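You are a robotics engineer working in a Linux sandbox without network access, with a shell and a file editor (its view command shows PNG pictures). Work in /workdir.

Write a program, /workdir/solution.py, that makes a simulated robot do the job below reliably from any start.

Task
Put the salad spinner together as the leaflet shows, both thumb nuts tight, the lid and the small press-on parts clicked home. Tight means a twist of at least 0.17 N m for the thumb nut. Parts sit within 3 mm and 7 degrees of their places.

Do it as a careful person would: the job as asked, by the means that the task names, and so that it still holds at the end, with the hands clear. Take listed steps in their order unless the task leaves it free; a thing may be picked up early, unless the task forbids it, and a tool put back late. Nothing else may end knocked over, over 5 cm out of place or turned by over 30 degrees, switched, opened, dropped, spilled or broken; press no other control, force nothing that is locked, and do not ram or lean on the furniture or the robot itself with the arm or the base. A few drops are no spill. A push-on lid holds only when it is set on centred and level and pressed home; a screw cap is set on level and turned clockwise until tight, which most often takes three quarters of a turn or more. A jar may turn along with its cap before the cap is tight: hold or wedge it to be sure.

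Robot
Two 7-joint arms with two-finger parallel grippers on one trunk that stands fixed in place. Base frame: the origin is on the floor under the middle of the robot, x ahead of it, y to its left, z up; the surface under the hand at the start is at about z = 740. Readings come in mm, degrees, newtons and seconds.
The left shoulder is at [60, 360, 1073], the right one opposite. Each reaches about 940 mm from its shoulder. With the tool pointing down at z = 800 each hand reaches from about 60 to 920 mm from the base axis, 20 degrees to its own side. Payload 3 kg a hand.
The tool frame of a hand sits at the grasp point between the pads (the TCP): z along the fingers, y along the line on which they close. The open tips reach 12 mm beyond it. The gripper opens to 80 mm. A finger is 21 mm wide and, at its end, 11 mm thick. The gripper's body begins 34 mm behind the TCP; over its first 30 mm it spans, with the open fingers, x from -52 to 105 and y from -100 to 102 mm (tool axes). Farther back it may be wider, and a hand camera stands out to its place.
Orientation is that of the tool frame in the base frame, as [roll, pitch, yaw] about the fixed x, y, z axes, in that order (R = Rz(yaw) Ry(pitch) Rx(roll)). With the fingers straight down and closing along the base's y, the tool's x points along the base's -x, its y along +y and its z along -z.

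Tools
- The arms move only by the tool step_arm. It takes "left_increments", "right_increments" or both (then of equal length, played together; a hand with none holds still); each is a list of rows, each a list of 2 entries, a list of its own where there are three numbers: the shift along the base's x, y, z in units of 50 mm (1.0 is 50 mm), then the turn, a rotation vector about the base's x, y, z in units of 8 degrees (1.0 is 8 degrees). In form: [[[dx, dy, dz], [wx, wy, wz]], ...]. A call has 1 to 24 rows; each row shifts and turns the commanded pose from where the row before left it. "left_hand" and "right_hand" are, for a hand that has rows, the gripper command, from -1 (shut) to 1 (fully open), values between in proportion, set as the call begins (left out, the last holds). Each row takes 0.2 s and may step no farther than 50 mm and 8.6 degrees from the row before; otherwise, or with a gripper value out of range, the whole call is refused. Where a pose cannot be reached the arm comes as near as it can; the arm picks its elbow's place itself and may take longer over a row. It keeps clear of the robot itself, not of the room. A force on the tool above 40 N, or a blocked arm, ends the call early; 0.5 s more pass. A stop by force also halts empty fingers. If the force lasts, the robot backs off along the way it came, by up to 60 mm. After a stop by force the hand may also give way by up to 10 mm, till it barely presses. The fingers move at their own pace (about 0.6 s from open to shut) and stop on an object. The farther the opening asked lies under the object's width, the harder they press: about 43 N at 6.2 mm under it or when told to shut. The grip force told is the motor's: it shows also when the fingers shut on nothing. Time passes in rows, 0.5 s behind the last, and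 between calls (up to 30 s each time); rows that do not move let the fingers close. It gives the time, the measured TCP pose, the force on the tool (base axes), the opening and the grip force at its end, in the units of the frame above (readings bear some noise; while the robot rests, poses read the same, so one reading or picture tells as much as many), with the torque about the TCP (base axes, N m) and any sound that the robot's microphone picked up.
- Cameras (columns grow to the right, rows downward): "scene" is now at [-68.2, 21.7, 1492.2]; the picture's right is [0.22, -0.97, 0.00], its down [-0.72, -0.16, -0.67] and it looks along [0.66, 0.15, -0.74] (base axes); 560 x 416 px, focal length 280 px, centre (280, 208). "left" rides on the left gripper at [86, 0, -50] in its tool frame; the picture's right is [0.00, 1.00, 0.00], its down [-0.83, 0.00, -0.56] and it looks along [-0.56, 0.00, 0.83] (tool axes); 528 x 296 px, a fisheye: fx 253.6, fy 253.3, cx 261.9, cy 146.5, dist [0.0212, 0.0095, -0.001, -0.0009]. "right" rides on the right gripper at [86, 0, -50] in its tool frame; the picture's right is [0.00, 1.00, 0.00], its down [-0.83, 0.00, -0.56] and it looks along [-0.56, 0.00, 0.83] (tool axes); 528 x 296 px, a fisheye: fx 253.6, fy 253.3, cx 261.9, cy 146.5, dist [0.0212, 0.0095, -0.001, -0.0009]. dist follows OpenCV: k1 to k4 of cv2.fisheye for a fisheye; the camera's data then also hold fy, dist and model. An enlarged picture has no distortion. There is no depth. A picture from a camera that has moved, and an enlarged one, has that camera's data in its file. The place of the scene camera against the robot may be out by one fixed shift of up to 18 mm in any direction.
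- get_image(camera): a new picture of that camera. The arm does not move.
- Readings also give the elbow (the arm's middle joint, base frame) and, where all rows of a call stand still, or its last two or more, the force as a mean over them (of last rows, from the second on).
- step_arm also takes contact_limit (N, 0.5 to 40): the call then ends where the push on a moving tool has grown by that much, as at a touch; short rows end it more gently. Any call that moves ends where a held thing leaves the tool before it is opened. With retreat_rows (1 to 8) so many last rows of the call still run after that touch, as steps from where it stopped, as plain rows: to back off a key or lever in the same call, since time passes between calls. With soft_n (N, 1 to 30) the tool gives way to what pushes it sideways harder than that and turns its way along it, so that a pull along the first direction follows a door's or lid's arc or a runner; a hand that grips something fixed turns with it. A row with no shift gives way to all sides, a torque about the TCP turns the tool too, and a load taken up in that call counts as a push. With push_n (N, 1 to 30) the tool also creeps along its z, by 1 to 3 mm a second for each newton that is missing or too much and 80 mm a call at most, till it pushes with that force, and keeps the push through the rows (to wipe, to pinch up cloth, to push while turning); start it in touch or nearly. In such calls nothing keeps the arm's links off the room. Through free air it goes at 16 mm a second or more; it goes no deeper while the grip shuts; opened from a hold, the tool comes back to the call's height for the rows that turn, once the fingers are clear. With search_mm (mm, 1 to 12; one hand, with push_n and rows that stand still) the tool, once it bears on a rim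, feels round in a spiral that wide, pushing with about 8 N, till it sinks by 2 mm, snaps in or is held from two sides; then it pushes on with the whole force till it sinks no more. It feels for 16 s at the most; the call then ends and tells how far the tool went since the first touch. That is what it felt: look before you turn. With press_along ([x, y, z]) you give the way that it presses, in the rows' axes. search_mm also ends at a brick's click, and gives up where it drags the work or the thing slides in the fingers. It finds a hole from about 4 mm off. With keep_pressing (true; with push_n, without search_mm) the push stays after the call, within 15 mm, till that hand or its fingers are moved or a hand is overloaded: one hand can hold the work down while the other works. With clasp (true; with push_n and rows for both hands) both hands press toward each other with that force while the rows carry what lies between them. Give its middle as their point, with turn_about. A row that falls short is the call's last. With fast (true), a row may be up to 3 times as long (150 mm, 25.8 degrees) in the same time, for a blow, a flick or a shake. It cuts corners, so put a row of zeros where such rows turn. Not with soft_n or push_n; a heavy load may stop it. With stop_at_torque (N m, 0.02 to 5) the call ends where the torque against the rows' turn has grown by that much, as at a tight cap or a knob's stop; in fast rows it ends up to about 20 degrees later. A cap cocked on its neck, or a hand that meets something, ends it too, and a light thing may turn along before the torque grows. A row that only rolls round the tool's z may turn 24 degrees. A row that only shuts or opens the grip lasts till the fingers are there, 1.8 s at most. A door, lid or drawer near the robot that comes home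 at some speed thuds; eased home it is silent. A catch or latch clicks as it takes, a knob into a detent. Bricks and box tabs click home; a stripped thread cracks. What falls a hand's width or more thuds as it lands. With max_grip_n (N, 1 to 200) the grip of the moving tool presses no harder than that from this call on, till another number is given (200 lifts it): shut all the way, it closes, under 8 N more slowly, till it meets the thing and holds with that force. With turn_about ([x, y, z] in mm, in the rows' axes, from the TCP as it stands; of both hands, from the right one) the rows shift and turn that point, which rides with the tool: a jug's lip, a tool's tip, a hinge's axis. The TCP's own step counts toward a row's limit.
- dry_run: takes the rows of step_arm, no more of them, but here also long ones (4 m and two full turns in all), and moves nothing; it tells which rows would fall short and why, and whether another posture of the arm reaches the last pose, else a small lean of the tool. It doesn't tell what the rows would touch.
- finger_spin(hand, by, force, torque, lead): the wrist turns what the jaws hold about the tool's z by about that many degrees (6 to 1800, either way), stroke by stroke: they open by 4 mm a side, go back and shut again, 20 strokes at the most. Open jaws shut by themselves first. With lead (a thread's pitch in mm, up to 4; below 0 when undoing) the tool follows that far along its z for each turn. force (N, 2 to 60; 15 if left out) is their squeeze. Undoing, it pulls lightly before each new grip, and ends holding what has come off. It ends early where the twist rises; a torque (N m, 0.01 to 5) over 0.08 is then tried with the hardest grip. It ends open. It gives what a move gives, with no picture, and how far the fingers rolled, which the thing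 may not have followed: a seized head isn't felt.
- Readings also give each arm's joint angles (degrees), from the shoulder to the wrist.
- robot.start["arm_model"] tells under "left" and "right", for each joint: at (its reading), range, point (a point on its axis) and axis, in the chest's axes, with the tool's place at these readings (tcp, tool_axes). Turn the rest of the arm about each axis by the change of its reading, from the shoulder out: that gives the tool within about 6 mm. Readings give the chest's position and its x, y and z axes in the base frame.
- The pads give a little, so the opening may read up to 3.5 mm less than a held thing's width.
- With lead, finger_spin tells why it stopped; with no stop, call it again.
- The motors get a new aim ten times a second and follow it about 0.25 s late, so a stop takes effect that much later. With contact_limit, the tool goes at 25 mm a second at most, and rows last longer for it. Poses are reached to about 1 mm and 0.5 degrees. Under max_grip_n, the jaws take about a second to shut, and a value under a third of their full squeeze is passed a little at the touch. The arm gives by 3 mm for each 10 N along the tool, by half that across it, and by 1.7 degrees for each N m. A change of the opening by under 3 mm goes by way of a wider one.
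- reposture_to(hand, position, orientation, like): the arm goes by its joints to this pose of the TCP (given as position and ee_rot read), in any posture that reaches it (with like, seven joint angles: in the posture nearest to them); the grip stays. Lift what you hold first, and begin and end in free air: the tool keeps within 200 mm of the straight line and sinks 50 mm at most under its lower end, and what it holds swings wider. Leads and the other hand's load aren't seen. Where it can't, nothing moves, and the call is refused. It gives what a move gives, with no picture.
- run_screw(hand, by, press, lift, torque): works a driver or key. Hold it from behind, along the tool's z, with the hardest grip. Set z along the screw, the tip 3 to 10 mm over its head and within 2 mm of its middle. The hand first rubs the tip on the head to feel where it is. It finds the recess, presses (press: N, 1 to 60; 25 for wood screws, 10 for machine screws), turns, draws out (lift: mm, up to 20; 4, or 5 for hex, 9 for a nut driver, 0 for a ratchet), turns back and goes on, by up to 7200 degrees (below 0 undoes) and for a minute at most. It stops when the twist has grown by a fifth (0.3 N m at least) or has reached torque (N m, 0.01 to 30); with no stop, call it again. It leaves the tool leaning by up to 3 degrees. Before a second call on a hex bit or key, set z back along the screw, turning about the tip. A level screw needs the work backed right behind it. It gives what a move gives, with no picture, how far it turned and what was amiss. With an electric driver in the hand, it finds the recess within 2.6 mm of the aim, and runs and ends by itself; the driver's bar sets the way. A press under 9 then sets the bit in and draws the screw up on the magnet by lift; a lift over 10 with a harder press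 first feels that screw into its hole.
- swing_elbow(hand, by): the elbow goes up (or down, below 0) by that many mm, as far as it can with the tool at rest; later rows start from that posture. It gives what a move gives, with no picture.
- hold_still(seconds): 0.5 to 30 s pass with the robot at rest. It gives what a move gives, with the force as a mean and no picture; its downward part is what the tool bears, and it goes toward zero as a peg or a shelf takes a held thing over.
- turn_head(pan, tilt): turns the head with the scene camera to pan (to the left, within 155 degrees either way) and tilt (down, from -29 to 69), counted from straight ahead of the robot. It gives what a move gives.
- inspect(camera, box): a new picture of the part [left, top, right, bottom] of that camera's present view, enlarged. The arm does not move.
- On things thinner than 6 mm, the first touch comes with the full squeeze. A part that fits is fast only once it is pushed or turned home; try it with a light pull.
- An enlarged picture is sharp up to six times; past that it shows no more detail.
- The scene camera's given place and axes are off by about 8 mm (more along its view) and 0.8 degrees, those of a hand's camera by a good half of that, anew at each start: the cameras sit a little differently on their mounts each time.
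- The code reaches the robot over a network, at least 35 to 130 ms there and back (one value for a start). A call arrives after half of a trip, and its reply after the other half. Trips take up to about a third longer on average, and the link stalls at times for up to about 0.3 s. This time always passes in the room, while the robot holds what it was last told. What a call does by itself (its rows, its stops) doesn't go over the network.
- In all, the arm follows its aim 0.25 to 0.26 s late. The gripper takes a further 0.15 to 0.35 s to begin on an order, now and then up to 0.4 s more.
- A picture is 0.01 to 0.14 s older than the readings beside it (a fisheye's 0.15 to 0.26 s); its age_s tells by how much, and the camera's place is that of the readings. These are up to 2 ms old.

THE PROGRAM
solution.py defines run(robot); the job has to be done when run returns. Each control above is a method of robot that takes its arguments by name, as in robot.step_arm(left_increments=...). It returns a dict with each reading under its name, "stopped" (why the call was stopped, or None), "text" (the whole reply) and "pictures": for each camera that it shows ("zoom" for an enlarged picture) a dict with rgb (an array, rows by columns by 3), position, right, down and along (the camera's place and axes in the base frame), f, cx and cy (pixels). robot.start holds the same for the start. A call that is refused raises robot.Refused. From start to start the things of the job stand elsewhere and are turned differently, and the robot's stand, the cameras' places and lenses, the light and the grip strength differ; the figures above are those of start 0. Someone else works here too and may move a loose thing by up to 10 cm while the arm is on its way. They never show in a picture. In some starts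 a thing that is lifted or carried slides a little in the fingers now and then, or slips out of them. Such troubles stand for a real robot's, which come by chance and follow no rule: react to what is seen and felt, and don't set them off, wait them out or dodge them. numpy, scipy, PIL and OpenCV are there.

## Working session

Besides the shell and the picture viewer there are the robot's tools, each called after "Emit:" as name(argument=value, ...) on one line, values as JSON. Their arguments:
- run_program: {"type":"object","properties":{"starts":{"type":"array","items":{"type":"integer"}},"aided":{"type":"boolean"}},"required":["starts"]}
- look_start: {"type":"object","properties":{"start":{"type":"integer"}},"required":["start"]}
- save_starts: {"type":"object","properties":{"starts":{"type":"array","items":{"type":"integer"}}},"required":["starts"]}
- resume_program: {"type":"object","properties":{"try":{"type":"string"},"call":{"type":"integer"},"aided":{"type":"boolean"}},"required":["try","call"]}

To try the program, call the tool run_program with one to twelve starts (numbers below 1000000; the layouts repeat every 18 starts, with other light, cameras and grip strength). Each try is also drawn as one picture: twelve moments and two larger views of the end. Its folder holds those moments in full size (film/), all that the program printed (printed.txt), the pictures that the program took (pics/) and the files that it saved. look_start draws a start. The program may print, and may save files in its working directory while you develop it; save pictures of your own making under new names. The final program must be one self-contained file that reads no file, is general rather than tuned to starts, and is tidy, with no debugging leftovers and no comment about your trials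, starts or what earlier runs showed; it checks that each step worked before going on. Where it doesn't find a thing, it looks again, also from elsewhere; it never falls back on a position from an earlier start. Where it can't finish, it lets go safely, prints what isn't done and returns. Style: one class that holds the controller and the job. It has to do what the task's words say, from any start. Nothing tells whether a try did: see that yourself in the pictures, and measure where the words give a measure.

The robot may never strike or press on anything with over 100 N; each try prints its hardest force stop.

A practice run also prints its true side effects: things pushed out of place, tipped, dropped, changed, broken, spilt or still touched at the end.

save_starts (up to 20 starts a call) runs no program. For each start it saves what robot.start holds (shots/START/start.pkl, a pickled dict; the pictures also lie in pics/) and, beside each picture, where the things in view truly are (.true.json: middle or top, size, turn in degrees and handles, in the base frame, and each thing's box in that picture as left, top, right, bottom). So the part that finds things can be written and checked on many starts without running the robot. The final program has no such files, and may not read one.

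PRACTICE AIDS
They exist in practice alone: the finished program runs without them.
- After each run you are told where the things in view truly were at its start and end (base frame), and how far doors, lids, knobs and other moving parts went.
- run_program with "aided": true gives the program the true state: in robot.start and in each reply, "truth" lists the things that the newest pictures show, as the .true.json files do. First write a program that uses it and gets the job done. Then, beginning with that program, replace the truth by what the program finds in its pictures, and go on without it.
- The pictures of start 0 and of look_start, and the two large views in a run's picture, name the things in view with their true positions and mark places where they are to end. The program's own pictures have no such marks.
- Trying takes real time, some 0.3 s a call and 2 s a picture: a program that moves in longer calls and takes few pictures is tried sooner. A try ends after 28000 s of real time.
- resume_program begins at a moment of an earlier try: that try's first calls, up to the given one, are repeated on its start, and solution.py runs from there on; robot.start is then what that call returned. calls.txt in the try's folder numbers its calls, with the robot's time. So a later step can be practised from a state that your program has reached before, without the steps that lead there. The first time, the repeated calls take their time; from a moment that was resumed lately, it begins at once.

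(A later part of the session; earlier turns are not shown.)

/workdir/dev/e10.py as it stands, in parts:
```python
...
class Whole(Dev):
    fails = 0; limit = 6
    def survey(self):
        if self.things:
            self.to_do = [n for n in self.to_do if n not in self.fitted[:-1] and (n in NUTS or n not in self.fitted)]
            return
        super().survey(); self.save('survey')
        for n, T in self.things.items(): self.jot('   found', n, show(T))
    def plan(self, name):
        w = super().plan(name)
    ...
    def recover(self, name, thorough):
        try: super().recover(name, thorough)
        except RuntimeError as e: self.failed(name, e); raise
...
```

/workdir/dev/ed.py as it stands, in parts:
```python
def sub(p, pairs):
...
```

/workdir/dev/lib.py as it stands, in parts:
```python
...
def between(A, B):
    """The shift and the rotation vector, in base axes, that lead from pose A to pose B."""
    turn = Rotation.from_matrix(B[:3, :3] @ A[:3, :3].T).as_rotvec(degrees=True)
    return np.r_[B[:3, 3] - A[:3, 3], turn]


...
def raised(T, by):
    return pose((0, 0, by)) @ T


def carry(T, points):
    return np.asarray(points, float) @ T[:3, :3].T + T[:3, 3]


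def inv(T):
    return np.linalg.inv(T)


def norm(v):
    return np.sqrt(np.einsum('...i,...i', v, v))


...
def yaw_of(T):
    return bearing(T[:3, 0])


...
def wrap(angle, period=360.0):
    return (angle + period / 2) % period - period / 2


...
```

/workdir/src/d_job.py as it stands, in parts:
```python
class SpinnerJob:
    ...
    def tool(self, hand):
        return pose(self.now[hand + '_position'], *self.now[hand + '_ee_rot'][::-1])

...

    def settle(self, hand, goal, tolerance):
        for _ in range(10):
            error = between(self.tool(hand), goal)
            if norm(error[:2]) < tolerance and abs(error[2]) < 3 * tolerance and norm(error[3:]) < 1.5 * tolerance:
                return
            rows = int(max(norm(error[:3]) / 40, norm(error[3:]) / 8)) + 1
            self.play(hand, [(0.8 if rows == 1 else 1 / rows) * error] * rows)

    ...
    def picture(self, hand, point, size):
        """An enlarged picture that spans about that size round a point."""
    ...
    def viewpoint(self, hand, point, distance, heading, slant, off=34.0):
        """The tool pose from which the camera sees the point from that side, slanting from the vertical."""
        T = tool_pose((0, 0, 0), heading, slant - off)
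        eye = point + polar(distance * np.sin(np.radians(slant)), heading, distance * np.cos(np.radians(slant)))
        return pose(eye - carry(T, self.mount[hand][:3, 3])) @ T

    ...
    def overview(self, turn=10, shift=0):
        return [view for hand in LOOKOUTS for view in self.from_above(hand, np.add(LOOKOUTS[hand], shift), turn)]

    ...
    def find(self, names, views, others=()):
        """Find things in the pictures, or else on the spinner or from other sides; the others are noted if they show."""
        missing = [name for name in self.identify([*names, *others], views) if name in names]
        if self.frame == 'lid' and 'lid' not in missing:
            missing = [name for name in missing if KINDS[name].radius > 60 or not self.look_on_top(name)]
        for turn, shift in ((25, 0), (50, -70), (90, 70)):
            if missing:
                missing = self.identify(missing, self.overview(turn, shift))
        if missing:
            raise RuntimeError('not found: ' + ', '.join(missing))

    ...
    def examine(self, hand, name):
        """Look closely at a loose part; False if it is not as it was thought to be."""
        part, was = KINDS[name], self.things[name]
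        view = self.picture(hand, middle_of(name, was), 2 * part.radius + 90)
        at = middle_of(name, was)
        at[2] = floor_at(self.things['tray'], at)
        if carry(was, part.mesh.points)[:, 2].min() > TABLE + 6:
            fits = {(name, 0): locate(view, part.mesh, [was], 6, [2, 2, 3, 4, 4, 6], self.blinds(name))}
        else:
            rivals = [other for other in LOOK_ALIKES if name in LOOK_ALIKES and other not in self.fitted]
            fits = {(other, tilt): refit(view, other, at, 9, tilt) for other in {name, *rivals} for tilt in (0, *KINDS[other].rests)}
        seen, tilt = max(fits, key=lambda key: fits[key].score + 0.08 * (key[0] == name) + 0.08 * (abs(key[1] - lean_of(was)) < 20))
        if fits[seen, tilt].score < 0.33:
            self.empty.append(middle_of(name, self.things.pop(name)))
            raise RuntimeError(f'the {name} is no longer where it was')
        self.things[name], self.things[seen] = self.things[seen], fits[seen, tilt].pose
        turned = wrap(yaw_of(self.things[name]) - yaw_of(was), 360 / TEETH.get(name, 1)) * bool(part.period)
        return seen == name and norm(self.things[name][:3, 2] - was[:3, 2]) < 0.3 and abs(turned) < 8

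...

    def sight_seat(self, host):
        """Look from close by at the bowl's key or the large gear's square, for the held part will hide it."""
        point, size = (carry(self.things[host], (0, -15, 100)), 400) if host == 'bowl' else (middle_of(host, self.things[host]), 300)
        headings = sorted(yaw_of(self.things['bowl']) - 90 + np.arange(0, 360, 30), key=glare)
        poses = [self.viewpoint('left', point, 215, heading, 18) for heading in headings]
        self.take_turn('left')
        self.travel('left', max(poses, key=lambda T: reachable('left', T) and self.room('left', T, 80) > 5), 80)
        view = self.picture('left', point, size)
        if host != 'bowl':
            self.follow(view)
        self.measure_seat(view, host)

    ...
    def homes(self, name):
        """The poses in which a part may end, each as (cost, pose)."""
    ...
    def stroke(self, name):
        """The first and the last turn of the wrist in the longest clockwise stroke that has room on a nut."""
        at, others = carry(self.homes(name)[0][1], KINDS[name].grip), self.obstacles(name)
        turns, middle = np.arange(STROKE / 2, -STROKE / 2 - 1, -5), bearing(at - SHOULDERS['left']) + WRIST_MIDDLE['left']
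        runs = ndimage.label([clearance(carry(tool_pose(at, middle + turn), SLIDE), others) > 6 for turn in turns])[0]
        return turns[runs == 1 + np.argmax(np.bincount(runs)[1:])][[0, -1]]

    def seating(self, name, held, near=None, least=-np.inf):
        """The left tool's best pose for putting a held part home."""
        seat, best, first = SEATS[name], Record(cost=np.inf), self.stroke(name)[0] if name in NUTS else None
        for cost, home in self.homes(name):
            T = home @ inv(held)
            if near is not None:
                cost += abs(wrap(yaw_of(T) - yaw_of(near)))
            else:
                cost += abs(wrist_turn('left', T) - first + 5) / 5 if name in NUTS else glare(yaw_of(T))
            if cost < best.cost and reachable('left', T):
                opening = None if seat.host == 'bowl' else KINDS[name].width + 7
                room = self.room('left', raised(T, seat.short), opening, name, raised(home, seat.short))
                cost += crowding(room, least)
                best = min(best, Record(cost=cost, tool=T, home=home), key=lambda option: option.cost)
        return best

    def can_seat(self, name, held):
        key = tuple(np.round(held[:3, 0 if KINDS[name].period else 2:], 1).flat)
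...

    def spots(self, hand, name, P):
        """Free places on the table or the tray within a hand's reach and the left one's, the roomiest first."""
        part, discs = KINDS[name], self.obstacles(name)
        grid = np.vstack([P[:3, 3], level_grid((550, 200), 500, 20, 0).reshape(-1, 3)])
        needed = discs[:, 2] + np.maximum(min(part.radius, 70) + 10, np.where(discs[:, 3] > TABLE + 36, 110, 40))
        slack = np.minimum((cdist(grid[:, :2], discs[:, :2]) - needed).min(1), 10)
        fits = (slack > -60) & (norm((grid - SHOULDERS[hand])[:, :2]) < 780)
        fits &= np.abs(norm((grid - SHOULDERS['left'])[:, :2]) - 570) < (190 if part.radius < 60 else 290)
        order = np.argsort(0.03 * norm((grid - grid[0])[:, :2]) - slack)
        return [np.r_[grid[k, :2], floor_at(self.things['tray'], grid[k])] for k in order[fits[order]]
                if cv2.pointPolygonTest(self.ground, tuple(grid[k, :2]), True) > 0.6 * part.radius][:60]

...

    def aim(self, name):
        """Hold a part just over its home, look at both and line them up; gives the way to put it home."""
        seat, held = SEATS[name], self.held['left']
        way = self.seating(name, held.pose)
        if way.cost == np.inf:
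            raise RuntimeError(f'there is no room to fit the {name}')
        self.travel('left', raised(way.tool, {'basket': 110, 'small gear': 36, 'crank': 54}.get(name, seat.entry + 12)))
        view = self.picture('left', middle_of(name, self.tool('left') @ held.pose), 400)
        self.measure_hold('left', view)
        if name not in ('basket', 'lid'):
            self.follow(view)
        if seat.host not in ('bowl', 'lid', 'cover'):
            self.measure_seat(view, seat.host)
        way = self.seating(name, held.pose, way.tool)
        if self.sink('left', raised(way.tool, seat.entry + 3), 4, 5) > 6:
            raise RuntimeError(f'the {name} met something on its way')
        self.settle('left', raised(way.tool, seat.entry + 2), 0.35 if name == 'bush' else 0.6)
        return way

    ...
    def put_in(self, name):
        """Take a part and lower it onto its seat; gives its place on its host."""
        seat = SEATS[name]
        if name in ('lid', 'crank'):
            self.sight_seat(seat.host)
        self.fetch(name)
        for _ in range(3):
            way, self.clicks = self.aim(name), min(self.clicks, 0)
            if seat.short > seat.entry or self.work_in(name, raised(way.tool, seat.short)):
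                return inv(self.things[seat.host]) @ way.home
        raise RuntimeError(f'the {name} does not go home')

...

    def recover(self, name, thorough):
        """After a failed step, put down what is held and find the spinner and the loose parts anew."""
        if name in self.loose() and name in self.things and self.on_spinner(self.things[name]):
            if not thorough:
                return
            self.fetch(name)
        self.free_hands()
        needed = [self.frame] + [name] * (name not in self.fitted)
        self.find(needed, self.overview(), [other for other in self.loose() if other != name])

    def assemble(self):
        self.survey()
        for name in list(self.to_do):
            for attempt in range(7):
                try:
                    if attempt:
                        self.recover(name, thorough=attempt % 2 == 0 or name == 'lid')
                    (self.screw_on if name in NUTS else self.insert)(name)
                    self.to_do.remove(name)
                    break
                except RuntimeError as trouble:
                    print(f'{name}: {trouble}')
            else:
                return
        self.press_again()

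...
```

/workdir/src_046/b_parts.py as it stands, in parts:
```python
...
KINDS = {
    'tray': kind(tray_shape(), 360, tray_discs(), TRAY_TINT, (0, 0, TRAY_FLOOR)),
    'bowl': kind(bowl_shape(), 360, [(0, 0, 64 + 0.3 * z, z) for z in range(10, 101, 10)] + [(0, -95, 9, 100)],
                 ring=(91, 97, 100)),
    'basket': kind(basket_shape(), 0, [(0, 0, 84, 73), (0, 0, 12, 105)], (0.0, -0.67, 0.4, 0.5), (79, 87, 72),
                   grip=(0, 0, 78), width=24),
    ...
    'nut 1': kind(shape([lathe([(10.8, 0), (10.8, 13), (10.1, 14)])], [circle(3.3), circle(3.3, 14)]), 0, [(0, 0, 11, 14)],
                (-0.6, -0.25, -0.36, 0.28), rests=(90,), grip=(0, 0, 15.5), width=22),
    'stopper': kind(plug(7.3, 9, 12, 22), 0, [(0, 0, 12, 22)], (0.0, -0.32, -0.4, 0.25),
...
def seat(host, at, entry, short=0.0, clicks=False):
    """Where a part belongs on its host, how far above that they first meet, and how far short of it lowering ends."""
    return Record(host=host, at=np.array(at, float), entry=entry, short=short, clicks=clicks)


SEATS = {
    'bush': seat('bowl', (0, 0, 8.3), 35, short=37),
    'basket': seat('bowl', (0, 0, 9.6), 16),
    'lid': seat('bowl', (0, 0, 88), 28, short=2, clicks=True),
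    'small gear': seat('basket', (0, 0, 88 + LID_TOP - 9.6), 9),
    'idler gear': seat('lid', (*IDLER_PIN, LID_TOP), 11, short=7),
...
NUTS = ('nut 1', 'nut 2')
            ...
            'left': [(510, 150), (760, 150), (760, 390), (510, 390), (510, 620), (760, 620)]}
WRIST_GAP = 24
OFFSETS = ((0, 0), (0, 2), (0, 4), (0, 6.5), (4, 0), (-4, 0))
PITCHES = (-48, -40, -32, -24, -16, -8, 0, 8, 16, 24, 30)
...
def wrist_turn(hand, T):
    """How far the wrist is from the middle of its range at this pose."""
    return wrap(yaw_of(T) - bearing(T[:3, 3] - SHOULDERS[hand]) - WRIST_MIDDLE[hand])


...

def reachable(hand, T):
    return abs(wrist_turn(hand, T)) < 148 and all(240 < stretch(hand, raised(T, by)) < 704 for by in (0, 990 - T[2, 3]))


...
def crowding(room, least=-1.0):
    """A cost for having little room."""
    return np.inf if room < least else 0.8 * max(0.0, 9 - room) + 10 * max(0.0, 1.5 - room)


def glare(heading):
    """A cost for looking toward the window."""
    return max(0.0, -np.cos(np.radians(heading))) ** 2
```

```bash
cd /workdir/dev; python - <<'EOF'
from ed import sub
sub('b_parts.py', [("(-0.6, -0.25, -0.36, 0.28)", "(-0.54, -0.23, -0.34, 0.3)")])
sub('d_job.py', [
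("""            error = between(self.tool(hand), goal)
            if norm(error[:2]) < tolerance and abs(error[2]) < 3 * tolerance and norm(error[3:]) < 1.5 * tolerance:
                return
""", """            error = between(self.tool(hand), goal)
            there = norm(error[:2]) < tolerance and abs(error[2]) < 3 * tolerance and norm(error[3:]) < 1.5 * tolerance
            if there or norm(np.array(self.now[hand + '_force'])) > 8:
                return
"""),
("    def settle(self, hand, goal, tolerance):\n", "    def settle(self, hand, goal, tolerance):\n        \"\"\"Close in on a pose, unless something presses on the hand.\"\"\"\n"),
("if fits[seen, tilt].score < 0.33:", "if fits[seen, tilt].score < 0.35:"),
(("    def sight_seat(self, host):", "        headings = sorted"), '''    def sight_seat(self, host):
        """Look from close by at the bowl's key or at a square shaft, whose turn decides how to take the next part."""
        aside, distance = (-15, 215) if host == 'bowl' else (0, 170)
        point = carry(self.things[host], (0, aside, KINDS[host].height))
'''),
("self.viewpoint('left', point, 215, heading, 18)", "self.viewpoint('left', point, distance, heading, 18)"),
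("view = self.picture('left', point, size)", "view = self.picture('left', point, 400)"),
("if name in ('lid', 'crank'):", "if name in ('lid', 'small gear', 'crank'):"),
(("                room = self.room('left', raised(T, seat.short), opening", "        return best\n\n    def can_seat"),
"""                rooms = (self.room('left', raised(T, by), opening, name, raised(home, by)) for by in seat.short + np.array([0, 4]))
                room = next(rooms)
                if room > -1 or next(rooms) > -1:
                    best = min(best, Record(cost=cost + crowding(room, least), tool=T, home=home), key=lambda option: option.cost)
"""),
("""        way = self.seating(name, held.pose)
        if way.cost == np.inf:
            raise RuntimeError(f'there is no room to fit the {name}')
""", """        way = self.way_home(name)
"""),
("        way = self.seating(name, held.pose, way.tool)\n", "        way = self.way_home(name, way.tool)\n"),
("    def aim(self, name):", """    def way_home(self, name, near=None):
        way = self.seating(name, self.held['left'].pose, near)
        if way.cost == np.inf:
            raise RuntimeError(f'there is no room to fit the {name}')
        return way

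    def aim(self, name):"""),
("""        for turn, shift in ((25, 0), (50, -70), (90, 70)):
""", """        for turn, shift in OUTLOOKS[1:]:
"""),
("def recover(self, name, thorough):", "def recover(self, name, attempt):"),
("""            if not thorough:
                return
""", """            if attempt % 2 and name != 'lid':
                return
"""),
("self.find(needed, self.overview(), [other", "self.find(needed, self.overview(*OUTLOOKS[(attempt - 1) // 2]), [other"),
("self.recover(name, thorough=attempt % 2 == 0 or name == 'lid')", "self.recover(name, attempt)"),
])
sub('b_parts.py', [("WRIST_GAP = 24\n", "OUTLOOKS = ((10, 0), (25, 0), (50, -70), (90, 70))\nWRIST_GAP = 24\n")])
EOF
sed -i 's/def recover(self, name, thorough):/def recover(self, name, attempt):/; s/super().recover(name, thorough)/super().recover(name, attempt)/; s/limit = 6/limit = 9/' e10.py; cd ..; python dev/build.py h.py e10.py; sed -n '/def seating/,/def can_seat/p' src/d_job.py; cd dev; export OMP_NUM_THREADS=1 OPENBLAS_NUM_THREADS=1; timeout 400 python t13.py 0 | grep -c FAIL
```

```text
    def seating(self, name, held, near=None, least=-np.inf):
        """The left tool's best pose for putting a held part home."""
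        seat, best, first = SEATS[name], Record(cost=np.inf), self.stroke(name)[0] if name in NUTS else None
        for cost, home in self.homes(name):
            T = home @ inv(held)
            if near is not None:
                cost += abs(wrap(yaw_of(T) - yaw_of(near)))
            else:
                cost += abs(wrist_turn('left', T) - first + 5) / 5 if name in NUTS else glare(yaw_of(T))
            if cost < best.cost and reachable('left', T):
                opening = None if seat.host == 'bowl' else KINDS[name].width + 7
                rooms = (self.room('left', raised(T, by), opening, name, raised(home, by)) for by in seat.short + np.array([0, 4]))
                room = next(rooms)
                if room > -1 or next(rooms) > -1:
                    best = min(best, Record(cost=cost + crowding(room, least), tool=T, home=home), key=lambda option: option.cost)
        return best

    def can_seat(self, name, held):
0
```

```bash
cd /workdir/dev; python - <<'EOF'
from ed import sub
sub('b_parts.py', [("""def reachable(hand, T):
    return abs(wrist_turn(hand, T)) < 148 and""", """def reachable(hand, T, turn=148):
    return abs(wrist_turn(hand, T)) < turn and""")])
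sub('d_job.py', [
(("    def seating(self, name, held, near=None", "    def spots("), '''    def seating(self, name, held, near=None, least=-np.inf, turn=157):
        """The left tool's best pose for putting a held part home, with at least that room and within that turn of the wrist."""
        seat, best, first = SEATS[name], Record(cost=np.inf), self.stroke(name)[0] if name in NUTS else None
        opening = None if seat.host == 'bowl' else KINDS[name].width + 7
        for cost, home in self.homes(name):
            T = home @ inv(held)
            if near is not None:
                cost += abs(wrap(yaw_of(T) - yaw_of(near)))
            elif name in NUTS:
                cost += abs(wrist_turn('left', T) - first + 5) / 5
            else:
                cost += glare(yaw_of(T)) + max(0, abs(wrist_turn('left', T)) - 140) / 2
            if cost < best.cost and reachable('left', T, turn):
                rooms = (self.room('left', raised(T, by), opening, name, raised(home, by)) for by in (seat.short, seat.short + 4))
                room = next(rooms)
                if room > -1 or next(rooms) > -1:
                    best = min(best, Record(cost=cost + crowding(room, least), tool=T, home=home), key=lambda option: option.cost)
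        return best

    def can_seat(self, name, held):
        key = tuple(np.round(held[:3, 0 if KINDS[name].period else 2:], 1).flat)
        if key not in self.seatable:
            self.seatable[key] = self.seating(name, held, least=1.5, turn=148).cost < np.inf
        return self.seatable[key]

'''),
])
EOF
cd ..; python dev/build.py h.py e10.py; cd dev; export OMP_NUM_THREADS=1 OPENBLAS_NUM_THREADS=1; timeout 400 python t13.py 0 | grep -c FAIL
```

```text
0
```

Emit:
run_program(starts=[34,35,36,40,41,44,46,42,49,37,39,50], aided=true)

```text
start 34: the program ran to its end; ended at 1212 s after 692 calls; force stops 0; side effects: none; picture: runs/047_start34/film.png
truly, at the start (base frame, mm): spinner bowl middle [495.0, 136.0, 790.0], turned -90.0 degrees; pivot bush middle [664.0, 125.0, 748.0], turned 70.0 degrees; spinner basket middle [703.0, 288.0, 792.0], turned -87.0 degrees; small gear middle [743.0, 134.0, 745.0], turned 46.0 degrees; idler gear middle [542.0, -326.0, 745.0], turned 100.0 degrees; large gear middle [560.0, -94.0, 768.0], turned -90.0 degrees; gear cover middle [645.0, -164.0, 758.0], turned -90.0 degrees; spinner crank middle [748.0, 10.0, 753.0], turned -20.0 degrees; spinner lid middle [497.0, 443.0, 778.0], turned -91.0 degrees; thumb nut middle [364.0, 70.0, 747.0], turned -52.0 degrees; thumb nut middle [831.0, -122.0, 747.0], turned -10.0 degrees; brake button middle [658.0, 31.0, 751.0], turned 16.0 degrees; drain stopper middle [404.0, -150.0, 755.0], turned 76.0 degrees; axle cap middle [784.0, -122.0, 746.0], turned -134.0 degrees; spinner grip middle [649.0, -363.0, 755.0], turned 100.0 degrees; gear tray middle [545.0, -164.0, 749.0], turned -90.0 degrees
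truly, at the end (base frame, mm): spinner bowl middle [477.0, 121.0, 790.0], turned -92.0 degrees; pivot bush middle [481.0, 121.0, 756.0], turned -2.0 degrees; spinner basket middle [481.0, 120.0, 802.0], turned -123.0 degrees; small gear middle [480.0, 121.0, 850.0], turned 58.0 degrees; idler gear middle [500.0, 102.0, 850.0], turned -26.0 degrees; large gear middle [479.0, 63.0, 869.0], turned -10.0 degrees; gear cover middle [472.0, 106.0, 859.0], turned -92.0 degrees; spinner crank middle [494.0, 60.0, 891.0], turned -10.0 degrees; spinner lid middle [480.0, 121.0, 866.0], turned -92.0 degrees; thumb nut middle [482.0, 173.0, 868.0], turned 26.0 degrees; thumb nut middle [434.0, 98.0, 868.0], turned 17.0 degrees; brake button middle [481.0, 121.0, 871.0], turned -1.0 degrees; drain stopper middle [416.0, 158.0, 847.0], turned 36.0 degrees; axle cap middle [478.0, 63.0, 902.0], turned 48.0 degrees; spinner grip middle [515.0, 57.0, 900.0], turned -42.0 degrees; red napkin middle [516.0, -697.0, 762.0]
#118 lid: the lid slipped out of the fingers
T0.30+ T0.30+ The salad spinner is put together.

start 35: the program ran to its end; ended at 1091 s after 663 calls; force stops 0; side effects: none; picture: runs/047_start35/film.png
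truly, at the start (base frame, mm): spinner bowl middle [625.0, 275.0, 790.0], turned -125.0 degrees; pivot bush middle [524.0, -78.0, 752.0], turned 87.0 degrees; spinner basket middle [846.0, 701.0, 792.0], turned 54.0 degrees; small gear middle [648.0, -96.0, 749.0], turned -135.0 degrees; idler gear middle [531.0, 27.0, 749.0], turned 52.0 degrees; large gear middle [821.0, 358.0, 764.0], turned -7.0 degrees; gear cover middle [753.0, 16.0, 758.0], turned -96.0 degrees; spinner crank middle [625.0, 24.0, 757.0], turned 71.0 degrees; spinner lid middle [573.0, 620.0, 778.0], turned 81.0 degrees; thumb nut middle [452.0, 119.0, 747.0], turned -142.0 degrees; thumb nut middle [519.0, -177.0, 747.0], turned 174.0 degrees; brake button middle [465.0, 34.0, 751.0], turned -18.0 degrees; drain stopper middle [571.0, -132.0, 755.0], turned 0.0 degrees; axle cap middle [455.0, 194.0, 746.0], turned 134.0 degrees; spinner grip middle [704.0, -104.0, 759.0], turned -62.0 degrees; gear tray middle [645.0, -14.0, 749.0], turned -90.0 degrees
truly, at the end (base frame, mm): spinner bowl middle [621.0, 280.0, 790.0], turned -130.0 degrees; pivot bush middle [625.0, 278.0, 756.0], turned 80.0 degrees; spinner basket middle [624.0, 278.0, 802.0], turned 25.0 degrees; small gear middle [624.0, 278.0, 850.0], turned 25.0 degrees; idler gear middle [629.0, 250.0, 850.0], turned 27.0 degrees; large gear middle [587.0, 232.0, 869.0], turned -4.0 degrees; gear cover middle [608.0, 270.0, 859.0], turned -129.0 degrees; spinner crank middle [603.0, 231.0, 891.0], turned -3.0 degrees; spinner lid middle [624.0, 277.0, 866.0], turned -130.0 degrees; thumb nut middle [573.0, 288.0, 868.0], turned 11.0 degrees; thumb nut middle [657.0, 317.0, 868.0], turned -31.0 degrees; brake button middle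 [624.0, 277.0, 871.0], turned -27.0 degrees; drain stopper middle [596.0, 346.0, 847.0], turned -43.0 degrees; axle cap middle [587.0, 232.0, 901.0], turned -107.0 degrees; spinner grip middle [624.0, 230.0, 900.0], turned -100.0 degrees; red napkin middle [616.0, -546.0, 762.0]
#144 idler gear: the idler gear is no longer where it was
T0.30- T0.25+ T0.30- T0.25+ The salad spinner is put together.

start 36: the program ran to its end; ended at 1316 s after 784 calls; force stops 0; side effects: none; picture: runs/047_start36/film.png
truly, at the start (base frame, mm): spinner bowl middle [566.0, 288.0, 790.0], turned 83.0 degrees; pivot bush middle [653.0, -65.0, 752.0], turned -131.0 degrees; spinner basket middle [757.0, 531.0, 792.0], turned -91.0 degrees; small gear middle [623.0, -221.0, 745.0], turned -13.0 degrees; idler gear middle [601.0, 114.0, 745.0], turned 67.0 degrees; large gear middle [660.0, 6.0, 768.0], turned -90.0 degrees; gear cover middle [745.0, -64.0, 758.0], turned -90.0 degrees; spinner crank middle [523.0, -245.0, 753.0], turned 53.0 degrees; spinner lid middle [541.0, 525.0, 778.0], turned 3.0 degrees; thumb nut middle [725.0, 136.0, 747.0], turned -64.0 degrees; thumb nut middle [483.0, 96.0, 747.0], turned 175.0 degrees; brake button middle [821.0, -114.0, 751.0], turned 180.0 degrees; drain stopper middle [478.0, 144.0, 751.0], turned 56.0 degrees; axle cap middle [455.0, -128.0, 746.0], turned 134.0 degrees; spinner grip middle [846.0, 8.0, 750.0], turned 94.0 degrees; gear tray middle [645.0, -64.0, 749.0], turned -90.0 degrees
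truly, at the end (base frame, mm): spinner bowl middle [571.0, 289.0, 790.0], turned 80.0 degrees; pivot bush middle [566.0, 290.0, 756.0], turned -176.0 degrees; spinner basket middle [567.0, 290.0, 802.0], turned -119.0 degrees; small gear middle [567.0, 290.0, 850.0], turned 150.0 degrees; idler gear middle [550.0, 311.0, 850.0], turned -47.0 degrees; large gear middle [578.0, 347.0, 869.0], turned -103.0 degrees; gear cover middle [578.0, 303.0, 859.0], turned 79.0 degrees; spinner crank middle [563.0, 350.0, 891.0], turned 167.0 degrees; spinner lid middle [567.0, 290.0, 866.0], turned 79.0 degrees; thumb nut middle [557.0, 239.0, 868.0], turned 169.0 degrees; thumb nut middle [617.0, 305.0, 868.0], turned -49.0 degrees; brake button middle [567.0, 290.0, 871.0], turned 74.0 degrees; drain stopper middle [625.0, 243.0, 847.0], turned 146.0 degrees; axle cap middle [577.0, 346.0, 902.0], turned 132.0 degrees; spinner grip middle [542.0, 355.0, 900.0], turned 171.0 degrees; red napkin middle [616.0, -596.0, 762.0]
#135 small gear: the small gear is no longer where it was
#248 small gear: the small gear does not go home
T0.30+ T0.30+ The salad spinner is put together.

start 40: the program ran to its end; ended at 1654 s after 932 calls; force stops 1, the hardest at 40 N; side effects: none; picture: runs/047_start40/film.png
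truly, at the start (base frame, mm): spinner bowl middle [710.0, 198.0, 790.0], turned 175.0 degrees; pivot bush middle [623.0, -35.0, 752.0], turned -3.0 degrees; spinner basket middle [846.0, 476.0, 792.0], turned 8.0 degrees; small gear middle [550.0, -39.0, 749.0], turned -173.0 degrees; idler gear middle [607.0, -301.0, 745.0], turned 139.0 degrees; large gear middle [532.0, 280.0, 764.0], turned -124.0 degrees; gear cover middle [745.0, -114.0, 758.0], turned -90.0 degrees; spinner crank middle [505.0, 75.0, 753.0], turned -112.0 degrees; spinner lid middle [615.0, 449.0, 778.0], turned -94.0 degrees; thumb nut middle [616.0, 29.0, 747.0], turned -9.0 degrees; thumb nut middle [621.0, -152.0, 751.0], turned 21.0 degrees; brake button middle [507.0, -130.0, 755.0], turned 90.0 degrees; drain stopper middle [662.0, -310.0, 751.0], turned 20.0 degrees; axle cap middle [663.0, -32.0, 750.0], turned -177.0 degrees; spinner grip middle [514.0, -184.0, 759.0], turned 65.0 degrees; gear tray middle [645.0, -114.0, 749.0], turned -90.0 degrees
truly, at the end (base frame, mm): spinner bowl middle [694.0, 250.0, 790.0], turned 116.0 degrees; pivot bush middle [690.0, 248.0, 756.0], turned -70.0 degrees; spinner basket middle [690.0, 248.0, 802.0], turned -72.0 degrees; small gear middle [690.0, 248.0, 850.0], turned -71.0 degrees; idler gear middle [663.0, 256.0, 850.0], turned -11.0 degrees; large gear middle [665.0, 301.0, 869.0], turned -171.0 degrees; gear cover middle [689.0, 265.0, 859.0], turned 116.0 degrees; spinner crank middle [649.0, 298.0, 891.0], turned -170.0 degrees; spinner lid middle [690.0, 248.0, 866.0], turned 116.0 degrees; thumb nut middle [712.0, 201.0, 868.0], turned 136.0 degrees; thumb nut middle [721.0, 290.0, 868.0], turned 148.0 degrees; brake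 button middle [689.0, 249.0, 871.0], turned 116.0 degrees; drain stopper middle [765.0, 245.0, 847.0], turned -118.0 degrees; axle cap middle [665.0, 300.0, 901.0], turned -155.0 degrees; spinner grip middle [629.0, 294.0, 900.0], turned 66.0 degrees; red napkin middle [616.0, -646.0, 762.0]
#250 nut 1: the nut 1 was not gripped
#366 nut 1: the spinner is no longer where it was
#483 nut 1: the spinner is no longer where it was
#521 nut 1: the nut 1 is not on its stud
#570 nut 1: something is in the way of the left hand
T0.30+ #733 nut 2: the nut 2 is no longer where it was
T0.30+ The salad spinner is put together.

start 41: the program ran to its end; ended at 1122 s after 634 calls; force stops 0; side effects: none; picture: runs/047_start41/film.png
truly, at the start (base frame, mm): spinner bowl middle [754.0, 299.0, 790.0], turned 4.0 degrees; pivot bush middle [608.0, 305.0, 748.0], turned -163.0 degrees; spinner basket middle [812.0, 621.0, 792.0], turned -28.0 degrees; small gear middle [554.0, 144.0, 745.0], turned 12.0 degrees; idler gear middle [499.0, -106.0, 749.0], turned 119.0 degrees; large gear middle [660.0, 56.0, 768.0], turned -90.0 degrees; gear cover middle [745.0, -14.0, 758.0], turned -90.0 degrees; spinner crank middle [610.0, -177.0, 753.0], turned -164.0 degrees; spinner lid middle [566.0, 539.0, 778.0], turned -82.0 degrees; thumb nut middle [575.0, -252.0, 747.0], turned -130.0 degrees; thumb nut middle [759.0, 153.0, 747.0], turned -135.0 degrees; brake button middle [540.0, 8.0, 755.0], turned -144.0 degrees; drain stopper middle [700.0, -211.0, 751.0], turned -48.0 degrees; axle cap middle [568.0, 221.0, 746.0], turned 178.0 degrees; spinner grip middle [547.0, 95.0, 759.0], turned 42.0 degrees; gear tray middle [645.0, -14.0, 749.0],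 turned -90.0 degrees
truly, at the end (base frame, mm): spinner bowl middle [749.0, 290.0, 790.0], turned 4.0 degrees; pivot bush middle [749.0, 294.0, 756.0], turned -174.0 degrees; spinner basket middle [748.0, 294.0, 802.0], turned -21.0 degrees; small gear middle [748.0, 294.0, 850.0], turned -21.0 degrees; idler gear middle [765.0, 316.0, 850.0], turned 132.0 degrees; large gear middle [807.0, 298.0, 869.0], turned -108.0 degrees; gear cover middle [763.0, 288.0, 859.0], turned 4.0 degrees; spinner crank middle [792.0, 303.0, 891.0], turned 162.0 degrees; spinner lid middle [749.0, 294.0, 866.0], turned 4.0 degrees; thumb nut middle [697.0, 291.0, 868.0], turned -32.0 degrees; thumb nut middle [776.0, 250.0, 868.0], turned -30.0 degrees; brake button middle [748.0, 294.0, 871.0], turned -95.0 degrees; drain stopper middle [719.0, 226.0, 847.0], turned -157.0 degrees; axle cap middle [807.0, 298.0, 902.0], turned 113.0 degrees; spinner grip middle [772.0, 310.0, 900.0], turned 50.0 degrees; red napkin middle [616.0, -547.0, 762.0]
T0.30+ T0.30+ The salad spinner is put together.

start 44: the program ran to its end; ended at 1262 s after 749 calls; force stops 0; side effects: none; picture: runs/047_start44/film.png
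truly, at the start (base frame, mm): spinner bowl middle [570.0, 177.0, 790.0], turned -94.0 degrees; pivot bush middle [464.0, -139.0, 748.0], turned 109.0 degrees; spinner basket middle [816.0, 558.0, 792.0], turned 148.0 degrees; small gear middle [536.0, -5.0, 745.0], turned -116.0 degrees; idler gear middle [652.0, -259.0, 749.0], turned -141.0 degrees; large gear middle [744.0, 159.0, 764.0], turned -147.0 degrees; gear cover middle [745.0, -164.0, 758.0], turned -90.0 degrees; spinner crank middle [814.0, 61.0, 753.0], turned 118.0 degrees; spinner lid middle [575.0, 447.0, 778.0], turned -4.0 degrees; thumb nut middle [746.0, 82.0, 747.0], turned -123.0 degrees; thumb nut middle [549.0, -375.0, 747.0], turned 100.0 degrees; brake button middle [468.0, -42.0, 751.0], turned 31.0 degrees; drain stopper middle [581.0, -313.0, 751.0], turned 9.0 degrees; axle cap middle [702.0, -382.0, 746.0], turned -112.0 degrees; spinner grip middle [840.0, -79.0, 755.0], turned 78.0 degrees; gear tray middle [645.0, -164.0, 749.0], turned -90.0 degrees
truly, at the end (base frame, mm): spinner bowl middle [565.0, 178.0, 790.0], turned -100.0 degrees; pivot bush middle [569.0, 177.0, 756.0], turned 166.0 degrees; spinner basket middle [569.0, 177.0, 802.0], turned 113.0 degrees; small gear middle [569.0, 177.0, 850.0], turned -70.0 degrees; idler gear middle [587.0, 156.0, 850.0], turned -133.0 degrees; large gear middle [560.0, 120.0, 869.0], turned -87.0 degrees; gear cover middle [559.0, 163.0, 859.0], turned -99.0 degrees; spinner crank middle [575.0, 121.0, 891.0], turned 3.0 degrees; spinner lid middle [569.0, 177.0, 866.0], turned -99.0 degrees; thumb nut middle [577.0, 229.0, 868.0], turned 105.0 degrees; thumb nut middle [520.0, 161.0, 868.0], turned 153.0 degrees; brake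 button middle [569.0, 177.0, 871.0], turned 4.0 degrees; drain stopper middle [509.0, 223.0, 847.0], turned -36.0 degrees; axle cap middle [559.0, 120.0, 901.0], turned 105.0 degrees; spinner grip middle [596.0, 122.0, 900.0], turned 128.0 degrees; red napkin middle [616.0, -696.0, 762.0]
#106 basket: the basket slipped out of the fingers
T0.30+ T0.30- T0.25+ The salad spinner is put together.

start 46: the program ran to its end; ended at 1245 s after 780 calls; force stops 0; side effects: none; picture: runs/047_start46/film.png
truly, at the start (base frame, mm): spinner bowl middle [600.0, 138.0, 790.0], turned 176.0 degrees; pivot bush middle [416.0, -276.0, 748.0], turned -129.0 degrees; spinner basket middle [769.0, 541.0, 792.0], turned 170.0 degrees; small gear middle [421.0, 119.0, 745.0], turned 179.0 degrees; idler gear middle [795.0, -3.0, 745.0], turned 57.0 degrees; large gear middle [763.0, 97.0, 764.0], turned 75.0 degrees; gear cover middle [695.0, -164.0, 758.0], turned -90.0 degrees; spinner crank middle [795.0, -115.0, 753.0], turned -120.0 degrees; spinner lid middle [499.0, 447.0, 778.0], turned 162.0 degrees; thumb nut middle [544.0, -72.0, 751.0], turned 120.0 degrees; thumb nut middle [413.0, -118.0, 747.0], turned -129.0 degrees; brake button middle [719.0, -56.0, 755.0], turned 16.0 degrees; drain stopper middle [453.0, -330.0, 751.0], turned -132.0 degrees; axle cap middle [625.0, -329.0, 746.0], turned 7.0 degrees; spinner grip middle [631.0, -275.0, 759.0], turned -173.0 degrees; gear tray middle [595.0, -164.0, 749.0], turned -90.0 degrees
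truly, at the end (base frame, mm): spinner bowl middle [613.0, 155.0, 790.0], turned 167.0 degrees; pivot bush middle [613.0, 151.0, 756.0], turned -96.0 degrees; spinner basket middle [613.0, 151.0, 802.0], turned 139.0 degrees; small gear middle [613.0, 151.0, 850.0], turned -131.0 degrees; idler gear middle [590.0, 136.0, 850.0], turned 39.0 degrees; large gear middle [556.0, 165.0, 869.0], turned 152.0 degrees; gear cover middle [601.0, 163.0, 859.0], turned 167.0 degrees; spinner crank middle [549.0, 152.0, 891.0], turned -119.0 degrees; spinner lid middle [612.0, 152.0, 866.0], turned 167.0 degrees; thumb nut middle [600.0, 202.0, 868.0], turned 105.0 degrees; thumb nut middle [663.0, 140.0, 868.0], turned 95.0 degrees; brake button middle [613.0, 152.0, 871.0], turned 86.0 degrees; drain stopper middle [662.0, 208.0, 847.0], turned 179.0 degrees; axle cap middle [556.0, 165.0, 901.0], turned -30.0 degrees; spinner grip middle [538.0, 133.0, 900.0], turned -160.0 degrees; red napkin middle [566.0, -697.0, 762.0]
#92 basket: the basket is no longer where it was
T0.30+ T0.30+ The salad spinner is put together.

start 42: the program ran to its end; ended at 1433 s after 846 calls; force stops 0; side effects: none; picture: runs/047_start42/film.png
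truly, at the start (base frame, mm): spinner bowl middle [595.0, 236.0, 790.0], turned -90.0 degrees; pivot bush middle [744.0, 162.0, 748.0], turned -112.0 degrees; spinner basket middle [815.0, 575.0, 792.0], turned -79.0 degrees; small gear middle [457.0, 255.0, 745.0], turned 37.0 degrees; idler gear middle [625.0, -15.0, 749.0], turned -90.0 degrees; large gear middle [615.0, -262.0, 764.0], turned 167.0 degrees; gear cover middle [745.0, -64.0, 758.0], turned -90.0 degrees; spinner crank middle [847.0, 61.0, 753.0], turned -127.0 degrees; spinner lid middle [585.0, 471.0, 778.0], turned -175.0 degrees; thumb nut middle [733.0, -176.0, 751.0], turned 92.0 degrees; thumb nut middle [606.0, 111.0, 747.0], turned -78.0 degrees; brake button middle [462.0, 29.0, 751.0], turned 52.0 degrees; drain stopper middle [521.0, -250.0, 751.0], turned -83.0 degrees; axle cap middle [516.0, -67.0, 750.0], turned 107.0 degrees; spinner grip middle [508.0, 91.0, 755.0], turned -82.0 degrees; gear tray middle [645.0, -64.0, 749.0], turned -90.0 degrees
truly, at the end (base frame, mm): spinner bowl middle [581.0, 225.0, 790.0], turned -97.0 degrees; pivot bush middle [585.0, 225.0, 756.0], turned -118.0 degrees; spinner basket middle [584.0, 224.0, 802.0], turned -122.0 degrees; small gear middle [584.0, 224.0, 850.0], turned 59.0 degrees; idler gear middle [604.0, 204.0, 850.0], turned 54.0 degrees; large gear middle [578.0, 167.0, 869.0], turned 92.0 degrees; gear cover middle [575.0, 210.0, 859.0], turned -98.0 degrees; spinner crank middle [594.0, 167.0, 891.0], turned 3.0 degrees; spinner lid middle [585.0, 224.0, 866.0], turned -97.0 degrees; thumb nut middle [592.0, 275.0, 868.0], turned -89.0 degrees; thumb nut middle [537.0, 206.0, 868.0], turned 36.0 degrees; brake button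 middle [585.0, 224.0, 871.0], turned 32.0 degrees; drain stopper middle [524.0, 267.0, 847.0], turned -5.0 degrees; axle cap middle [578.0, 166.0, 902.0], turned 91.0 degrees; spinner grip middle [615.0, 168.0, 900.0], turned -95.0 degrees; red napkin middle [616.0, -597.0, 762.0]
#179 idler gear: the idler gear is no longer where it was
T0.30+ T0.30+ #649 stopper: the stopper does not go home
The salad spinner is put together.

start 49: the program ran to its end; ended at 1107 s after 679 calls; force stops 0; side effects: none; picture: runs/047_start49/film.png
truly, at the start (base frame, mm): spinner bowl middle [575.0, 295.0, 790.0], turned -97.0 degrees; pivot bush middle [605.0, -163.0, 748.0], turned 7.0 degrees; spinner basket middle [775.0, 626.0, 792.0], turned 7.0 degrees; small gear middle [643.0, -34.0, 749.0], turned 88.0 degrees; idler gear middle [646.0, 51.0, 749.0], turned -174.0 degrees; large gear middle [804.0, 183.0, 764.0], turned 76.0 degrees; gear cover middle [745.0, -14.0, 758.0], turned -90.0 degrees; spinner crank middle [783.0, 312.0, 753.0], turned -36.0 degrees; spinner lid middle [552.0, 540.0, 778.0], turned 90.0 degrees; thumb nut middle [713.0, 230.0, 747.0], turned -6.0 degrees; thumb nut middle [548.0, 141.0, 747.0], turned -84.0 degrees; brake button middle [571.0, -211.0, 751.0], turned -153.0 degrees; drain stopper middle [664.0, 162.0, 751.0], turned -3.0 degrees; axle cap middle [458.0, -54.0, 746.0], turned 144.0 degrees; spinner grip middle [640.0, 90.0, 759.0], turned 37.0 degrees; gear tray middle [645.0, -14.0, 749.0], turned -90.0 degrees
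truly, at the end (base frame, mm): spinner bowl middle [552.0, 274.0, 790.0], turned -104.0 degrees; pivot bush middle [555.0, 272.0, 756.0], turned -102.0 degrees; spinner basket middle [555.0, 272.0, 802.0], turned -28.0 degrees; small gear middle [555.0, 273.0, 850.0], turned -116.0 degrees; idler gear middle [572.0, 251.0, 850.0], turned 135.0 degrees; large gear middle [543.0, 216.0, 869.0], turned 152.0 degrees; gear cover middle [544.0, 260.0, 859.0], turned -103.0 degrees; spinner crank middle [557.0, 209.0, 891.0], turned -29.0 degrees; spinner lid middle [556.0, 273.0, 866.0], turned -103.0 degrees; thumb nut middle [505.0, 260.0, 868.0], turned -121.0 degrees; thumb nut middle [567.0, 324.0, 868.0], turned 133.0 degrees; brake button middle [555.0, 273.0, 871.0], turned -94.0 degrees; drain stopper middle [499.0, 321.0, 847.0], turned -179.0 degrees; axle cap middle [543.0, 216.0, 902.0], turned 125.0 degrees; spinner grip middle [575.0, 199.0, 900.0], turned -51.0 degrees; red napkin middle [616.0, -547.0, 762.0]
T0.30+ T0.30- T0.25+ The salad spinner is put together.

start 37: the program ran to its end; ended at 1694 s after 979 calls; force stops 0; side effects: none; picture: runs/047_start37/film.png
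truly, at the start (base frame, mm): spinner bowl middle [725.0, 221.0, 790.0], turned -175.0 degrees; pivot bush middle [680.0, 39.0, 752.0], turned 177.0 degrees; spinner basket middle [874.0, 642.0, 792.0], turned 94.0 degrees; small gear middle [558.0, 147.0, 745.0], turned -84.0 degrees; idler gear middle [632.0, 46.0, 749.0], turned -173.0 degrees; large gear middle [554.0, -251.0, 764.0], turned -162.0 degrees; gear cover middle [795.0, -64.0, 758.0], turned -90.0 degrees; spinner crank middle [878.0, 115.0, 753.0], turned -13.0 degrees; spinner lid middle [631.0, 487.0, 778.0], turned -72.0 degrees; thumb nut middle [732.0, -174.0, 751.0], turned 138.0 degrees; thumb nut middle [498.0, -140.0, 747.0], turned -26.0 degrees; brake button middle [717.0, -230.0, 751.0], turned -172.0 degrees; drain stopper middle [676.0, -44.0, 755.0], turned -165.0 degrees; axle cap middle [514.0, -94.0, 746.0], turned 150.0 degrees; spinner grip middle [644.0, -231.0, 755.0], turned 164.0 degrees; gear tray middle [695.0, -64.0, 749.0], turned -90.0 degrees
truly, at the end (base frame, mm): spinner bowl middle [697.0, 315.0, 790.0], turned 151.0 degrees; pivot bush middle [694.0, 312.0, 756.0], turned -36.0 degrees; spinner basket middle [694.0, 312.0, 802.0], turned 27.0 degrees; small gear middle [695.0, 312.0, 850.0], turned -153.0 degrees; idler gear middle [669.0, 302.0, 850.0], turned 152.0 degrees; large gear middle [645.0, 341.0, 869.0], turned 58.0 degrees; gear cover middle [686.0, 326.0, 859.0], turned 150.0 degrees; spinner crank middle [636.0, 327.0, 891.0], turned -122.0 degrees; spinner lid middle [695.0, 312.0, 866.0], turned 150.0 degrees; thumb nut middle [697.0, 364.0, 868.0], turned 24.0 degrees; thumb nut middle [740.0, 286.0, 868.0], turned -152.0 degrees;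 brake button middle [696.0, 312.0, 871.0], turned 61.0 degrees; drain stopper middle [758.0, 352.0, 847.0], turned -174.0 degrees; axle cap middle [645.0, 340.0, 902.0], turned 133.0 degrees; spinner grip middle [625.0, 309.0, 900.0], turned 161.0 degrees; red napkin middle [666.0, -597.0, 762.0]
#237 cover: the cover is no longer where it was
#331 cover: the cover does not go home
#447 cover: the cover does not go home
T0.30+ T0.30+ The salad spinner is put together.

start 39: the program ran to its end; ended at 976 s after 479 calls; force stops 0; side effects: none; picture: runs/047_start39/film.png
truly, at the start (base frame, mm): spinner bowl middle [590.0, 148.0, 790.0], turned 46.0 degrees; pivot bush middle [595.0, -133.0, 752.0], turned 13.0 degrees; spinner basket middle [840.0, 522.0, 792.0], turned -142.0 degrees; small gear middle [723.0, -422.0, 745.0], turned 93.0 degrees; idler gear middle [823.0, 96.0, 745.0], turned 177.0 degrees; large gear middle [742.0, -43.0, 764.0], turned 78.0 degrees; gear cover middle [758.0, -211.0, 758.0], turned -89.0 degrees; spinner crank middle [461.0, -52.0, 753.0], turned -66.0 degrees; spinner lid middle [585.0, 425.0, 778.0], turned -105.0 degrees; thumb nut middle [610.0, -422.0, 747.0], turned 42.0 degrees; thumb nut middle [462.0, -172.0, 747.0], turned 77.0 degrees; brake button middle [714.0, -353.0, 751.0], turned 139.0 degrees; drain stopper middle [635.0, -322.0, 755.0], turned -172.0 degrees; axle cap middle [546.0, -256.0, 750.0], turned 52.0 degrees; spinner grip middle [593.0, -20.0, 755.0], turned -59.0 degrees; gear tray middle [658.0, -212.0, 749.0], turned -89.0 degrees
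truly, at the end (base frame, mm): spinner bowl middle [599.0, 167.0, 790.0], turned 47.0 degrees; pivot bush middle [596.0, 170.0, 756.0], turned 45.0 degrees; spinner basket middle [840.0, 522.0, 792.0], turned -142.0 degrees; small gear middle [723.0, -422.0, 745.0], turned 93.0 degrees; idler gear middle [823.0, 96.0, 745.0], turned 177.0 degrees; large gear middle [742.0, -43.0, 764.0], turned 78.0 degrees; gear cover middle [758.0, -211.0, 758.0], turned -89.0 degrees; spinner crank middle [503.0, -10.0, 753.0], turned -43.0 degrees; spinner lid middle [585.0, 425.0, 778.0], turned -105.0 degrees; thumb nut middle [610.0, -422.0, 747.0], turned 42.0 degrees; thumb nut middle [462.0, -172.0, 747.0], turned 77.0 degrees; brake button middle [714.0, -353.0, 751.0], turned 139.0 degrees; drain stopper middle [635.0, -322.0, 755.0], turned -172.0 degrees; axle cap middle [546.0, -256.0, 750.0], turned 52.0 degrees; spinner grip middle [593.0, -20.0, 755.0], turned -59.0 degrees; red napkin middle [616.0, -746.0, 762.0]
#76 bush: the bush slipped out of the fingers
#159 bush: the bush was not gripped
#221 bush: the bush is no longer where it was
#286 bush: the bush was not gripped
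#343 bush: the bush was not gripped
#417 bush: the bush was not gripped
#476 bush: the bush is no longer where it was
Not done: bush, basket, lid, small gear, idler gear, large gear, cover, nut 1, nut 2, button, stopper, crank, cap, grip

start 50: the program ran to its end; ended at 1330 s after 809 calls; force stops 0; side effects: none; picture: runs/047_start50/film.png
truly, at the start (base frame, mm): spinner bowl middle [655.0, 146.0, 790.0], turned 173.0 degrees; pivot bush middle [792.0, 99.0, 748.0], turned -165.0 degrees; spinner basket middle [837.0, 514.0, 792.0], turned 86.0 degrees; small gear middle [474.0, 94.0, 745.0], turned 68.0 degrees; idler gear middle [642.0, -1.0, 745.0], turned -131.0 degrees; large gear middle [631.0, -144.0, 768.0], turned 41.0 degrees; gear cover middle [745.0, -164.0, 758.0], turned -90.0 degrees; spinner crank middle [515.0, -354.0, 753.0], turned 79.0 degrees; spinner lid middle [585.0, 416.0, 778.0], turned -106.0 degrees; thumb nut middle [705.0, -357.0, 747.0], turned -124.0 degrees; thumb nut middle [545.0, -127.0, 751.0], turned 61.0 degrees; brake button middle [572.0, -4.0, 751.0], turned -64.0 degrees; drain stopper middle [499.0, -137.0, 755.0], turned -13.0 degrees; axle cap middle [464.0, -237.0, 746.0], turned 89.0 degrees; spinner grip middle [827.0, -147.0, 755.0], turned 1.0 degrees; gear tray middle [645.0, -164.0, 749.0], turned -90.0 degrees
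truly, at the end (base frame, mm): spinner bowl middle [601.0, 213.0, 790.0], turned 167.0 degrees; pivot bush middle [600.0, 209.0, 756.0], turned 169.0 degrees; spinner basket middle [600.0, 209.0, 802.0], turned 62.0 degrees; small gear middle [600.0, 209.0, 850.0], turned -26.0 degrees; idler gear middle [577.0, 193.0, 850.0], turned -167.0 degrees; large gear middle [544.0, 223.0, 869.0], turned 73.0 degrees; gear cover middle [588.0, 221.0, 859.0], turned 166.0 degrees; spinner crank middle [539.0, 208.0, 891.0], turned -107.0 degrees; spinner lid middle [600.0, 209.0, 866.0], turned 166.0 degrees; thumb nut middle [650.0, 196.0, 868.0], turned -12.0 degrees; thumb nut middle [588.0, 260.0, 868.0], turned 142.0 degrees; brake button middle [601.0, 210.0, 871.0], turned 169.0 degrees; drain stopper middle [650.0, 265.0, 847.0], turned -16.0 degrees; axle cap middle [544.0, 223.0, 901.0], turned -169.0 degrees; spinner grip middle [533.0, 188.0, 900.0], turned -72.0 degrees; red napkin middle [616.0, -697.0, 762.0]
#65 bush: the bush is no longer where it was
T0.30+ T0.30+ The salad spinner is put together.
```

```bash
cd /workdir; cp -r src src_047; python dev/lg.py 047_39 "/PLAN|FAILED|FITTED|heard" | cut -c1-200; python dev/lg.py 047_39 66-76 | cut -c1-170
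```

```text
#56 PLAN bush [595 -132.6 744 -0.] cost 3 ('left' array([595  -132.6 766  -0  0  180.]) (0 6) None) 
#76 FAILED bush the bush slipped out of the fingers [([587 151 756] [748 764] 43 0)] 
#148 PLAN bush [469.9 -70.7 740 0.3] cost 8.5 ('left' array([469.9 -70.7 762  -44.7 0  180.]) (0 6) None) 
#159 FAILED bush the bush was not gripped [([587 151 756] [748 764] 43 0)] 
#217 PLAN bush [466.1 -70.1 748 19.5 90 0.] cost 14.7 ('left' array([473.5 -67.5 763.4 109.5 -16  180.]) (0 6.5) array([542.5 -137.9 752  -15.6 90  0.])) 
#221 FAILED bush the bush is no longer where it was [([587 151 756] [748 764] 43 0)] 
#277 PLAN bush [516.8 -24.7 740 -0.] cost 8.6 ('left' array([516.8 -24.7 762  105  0  180.]) (0 6) None) 
#286 FAILED bush the bush was not gripped [([587 151 756] [748 764] 43 0)] 
#332 PLAN bush [516.7 -25.3 740 0.] cost 7.6 ('right' array([516.7 -25.3 762.5 -75  0  -180.]) (0 6.5) array([450 -60 740 0.])) 
#343 FAILED bush the bush was not gripped [([587 151 756] [748 764] 43 0)] 
#400 PLAN bush [518.8 -24.5 740 -0.] cost 14.7 ('shove' array([47.5 82.3 0.])) 
#408 PLAN bush [518.8 -24.5 740 -0.] cost 8.5 ('left' array([518.8 -24.5 762  -30  -0  180.]) (0 6) None) 
#417 FAILED bush the bush was not gripped [([596 170 756] [748 764] 45 0)] 
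#472 PLAN bush [519.4 -23.5 740 -0.1] cost 9.3 ('left' array([519.4 -23.5 762  149.9 0  180.]) (0 6) None) 
#476 FAILED bush the bush is no longer where it was [([596 170 756] [748 764] 45 0)] 
#66 l travel<aim [585.8 150.7 902] [179.6 -0.3 46.5] F [-0.9 -0.8 0.6] w 14.6 
#67 l travel<aim [586.2 150.9 881.4] [179.9 0 46.5] F [-0.4 0.7 0.3] w 14.6 
#68 l travel<aim [586.2 151.8 816.7] [179.5 0 46.5] F [-0.7 -0.1 0.2] w 14.6 
#69 locate bush [586.2 152.2 793.9 46.4 -0.3 0.1] moved [0.3 0 -0.5 0.3 -0 0.] score 0.82 199 
#69 locate bush [585.9 151.8 793.5 46.4 -0.3 -0.] moved [0 -0.4 5.1 0.3 -0.1 -0.] score 0.87 200 
#69 locate bowl [587 151.9 740 46.5] moved [1 0.5 0 0 0 0.1] score 0.47 325 
#70 l sink<aim [586.7 151.4 809.2] [179.2 0.4 46.4] F [0.5 0.4 -1] w 14.6 
#76 FAILED bush the bush slipped out of the fingers [([587 151 756] [748 764] 43 0)] 
```

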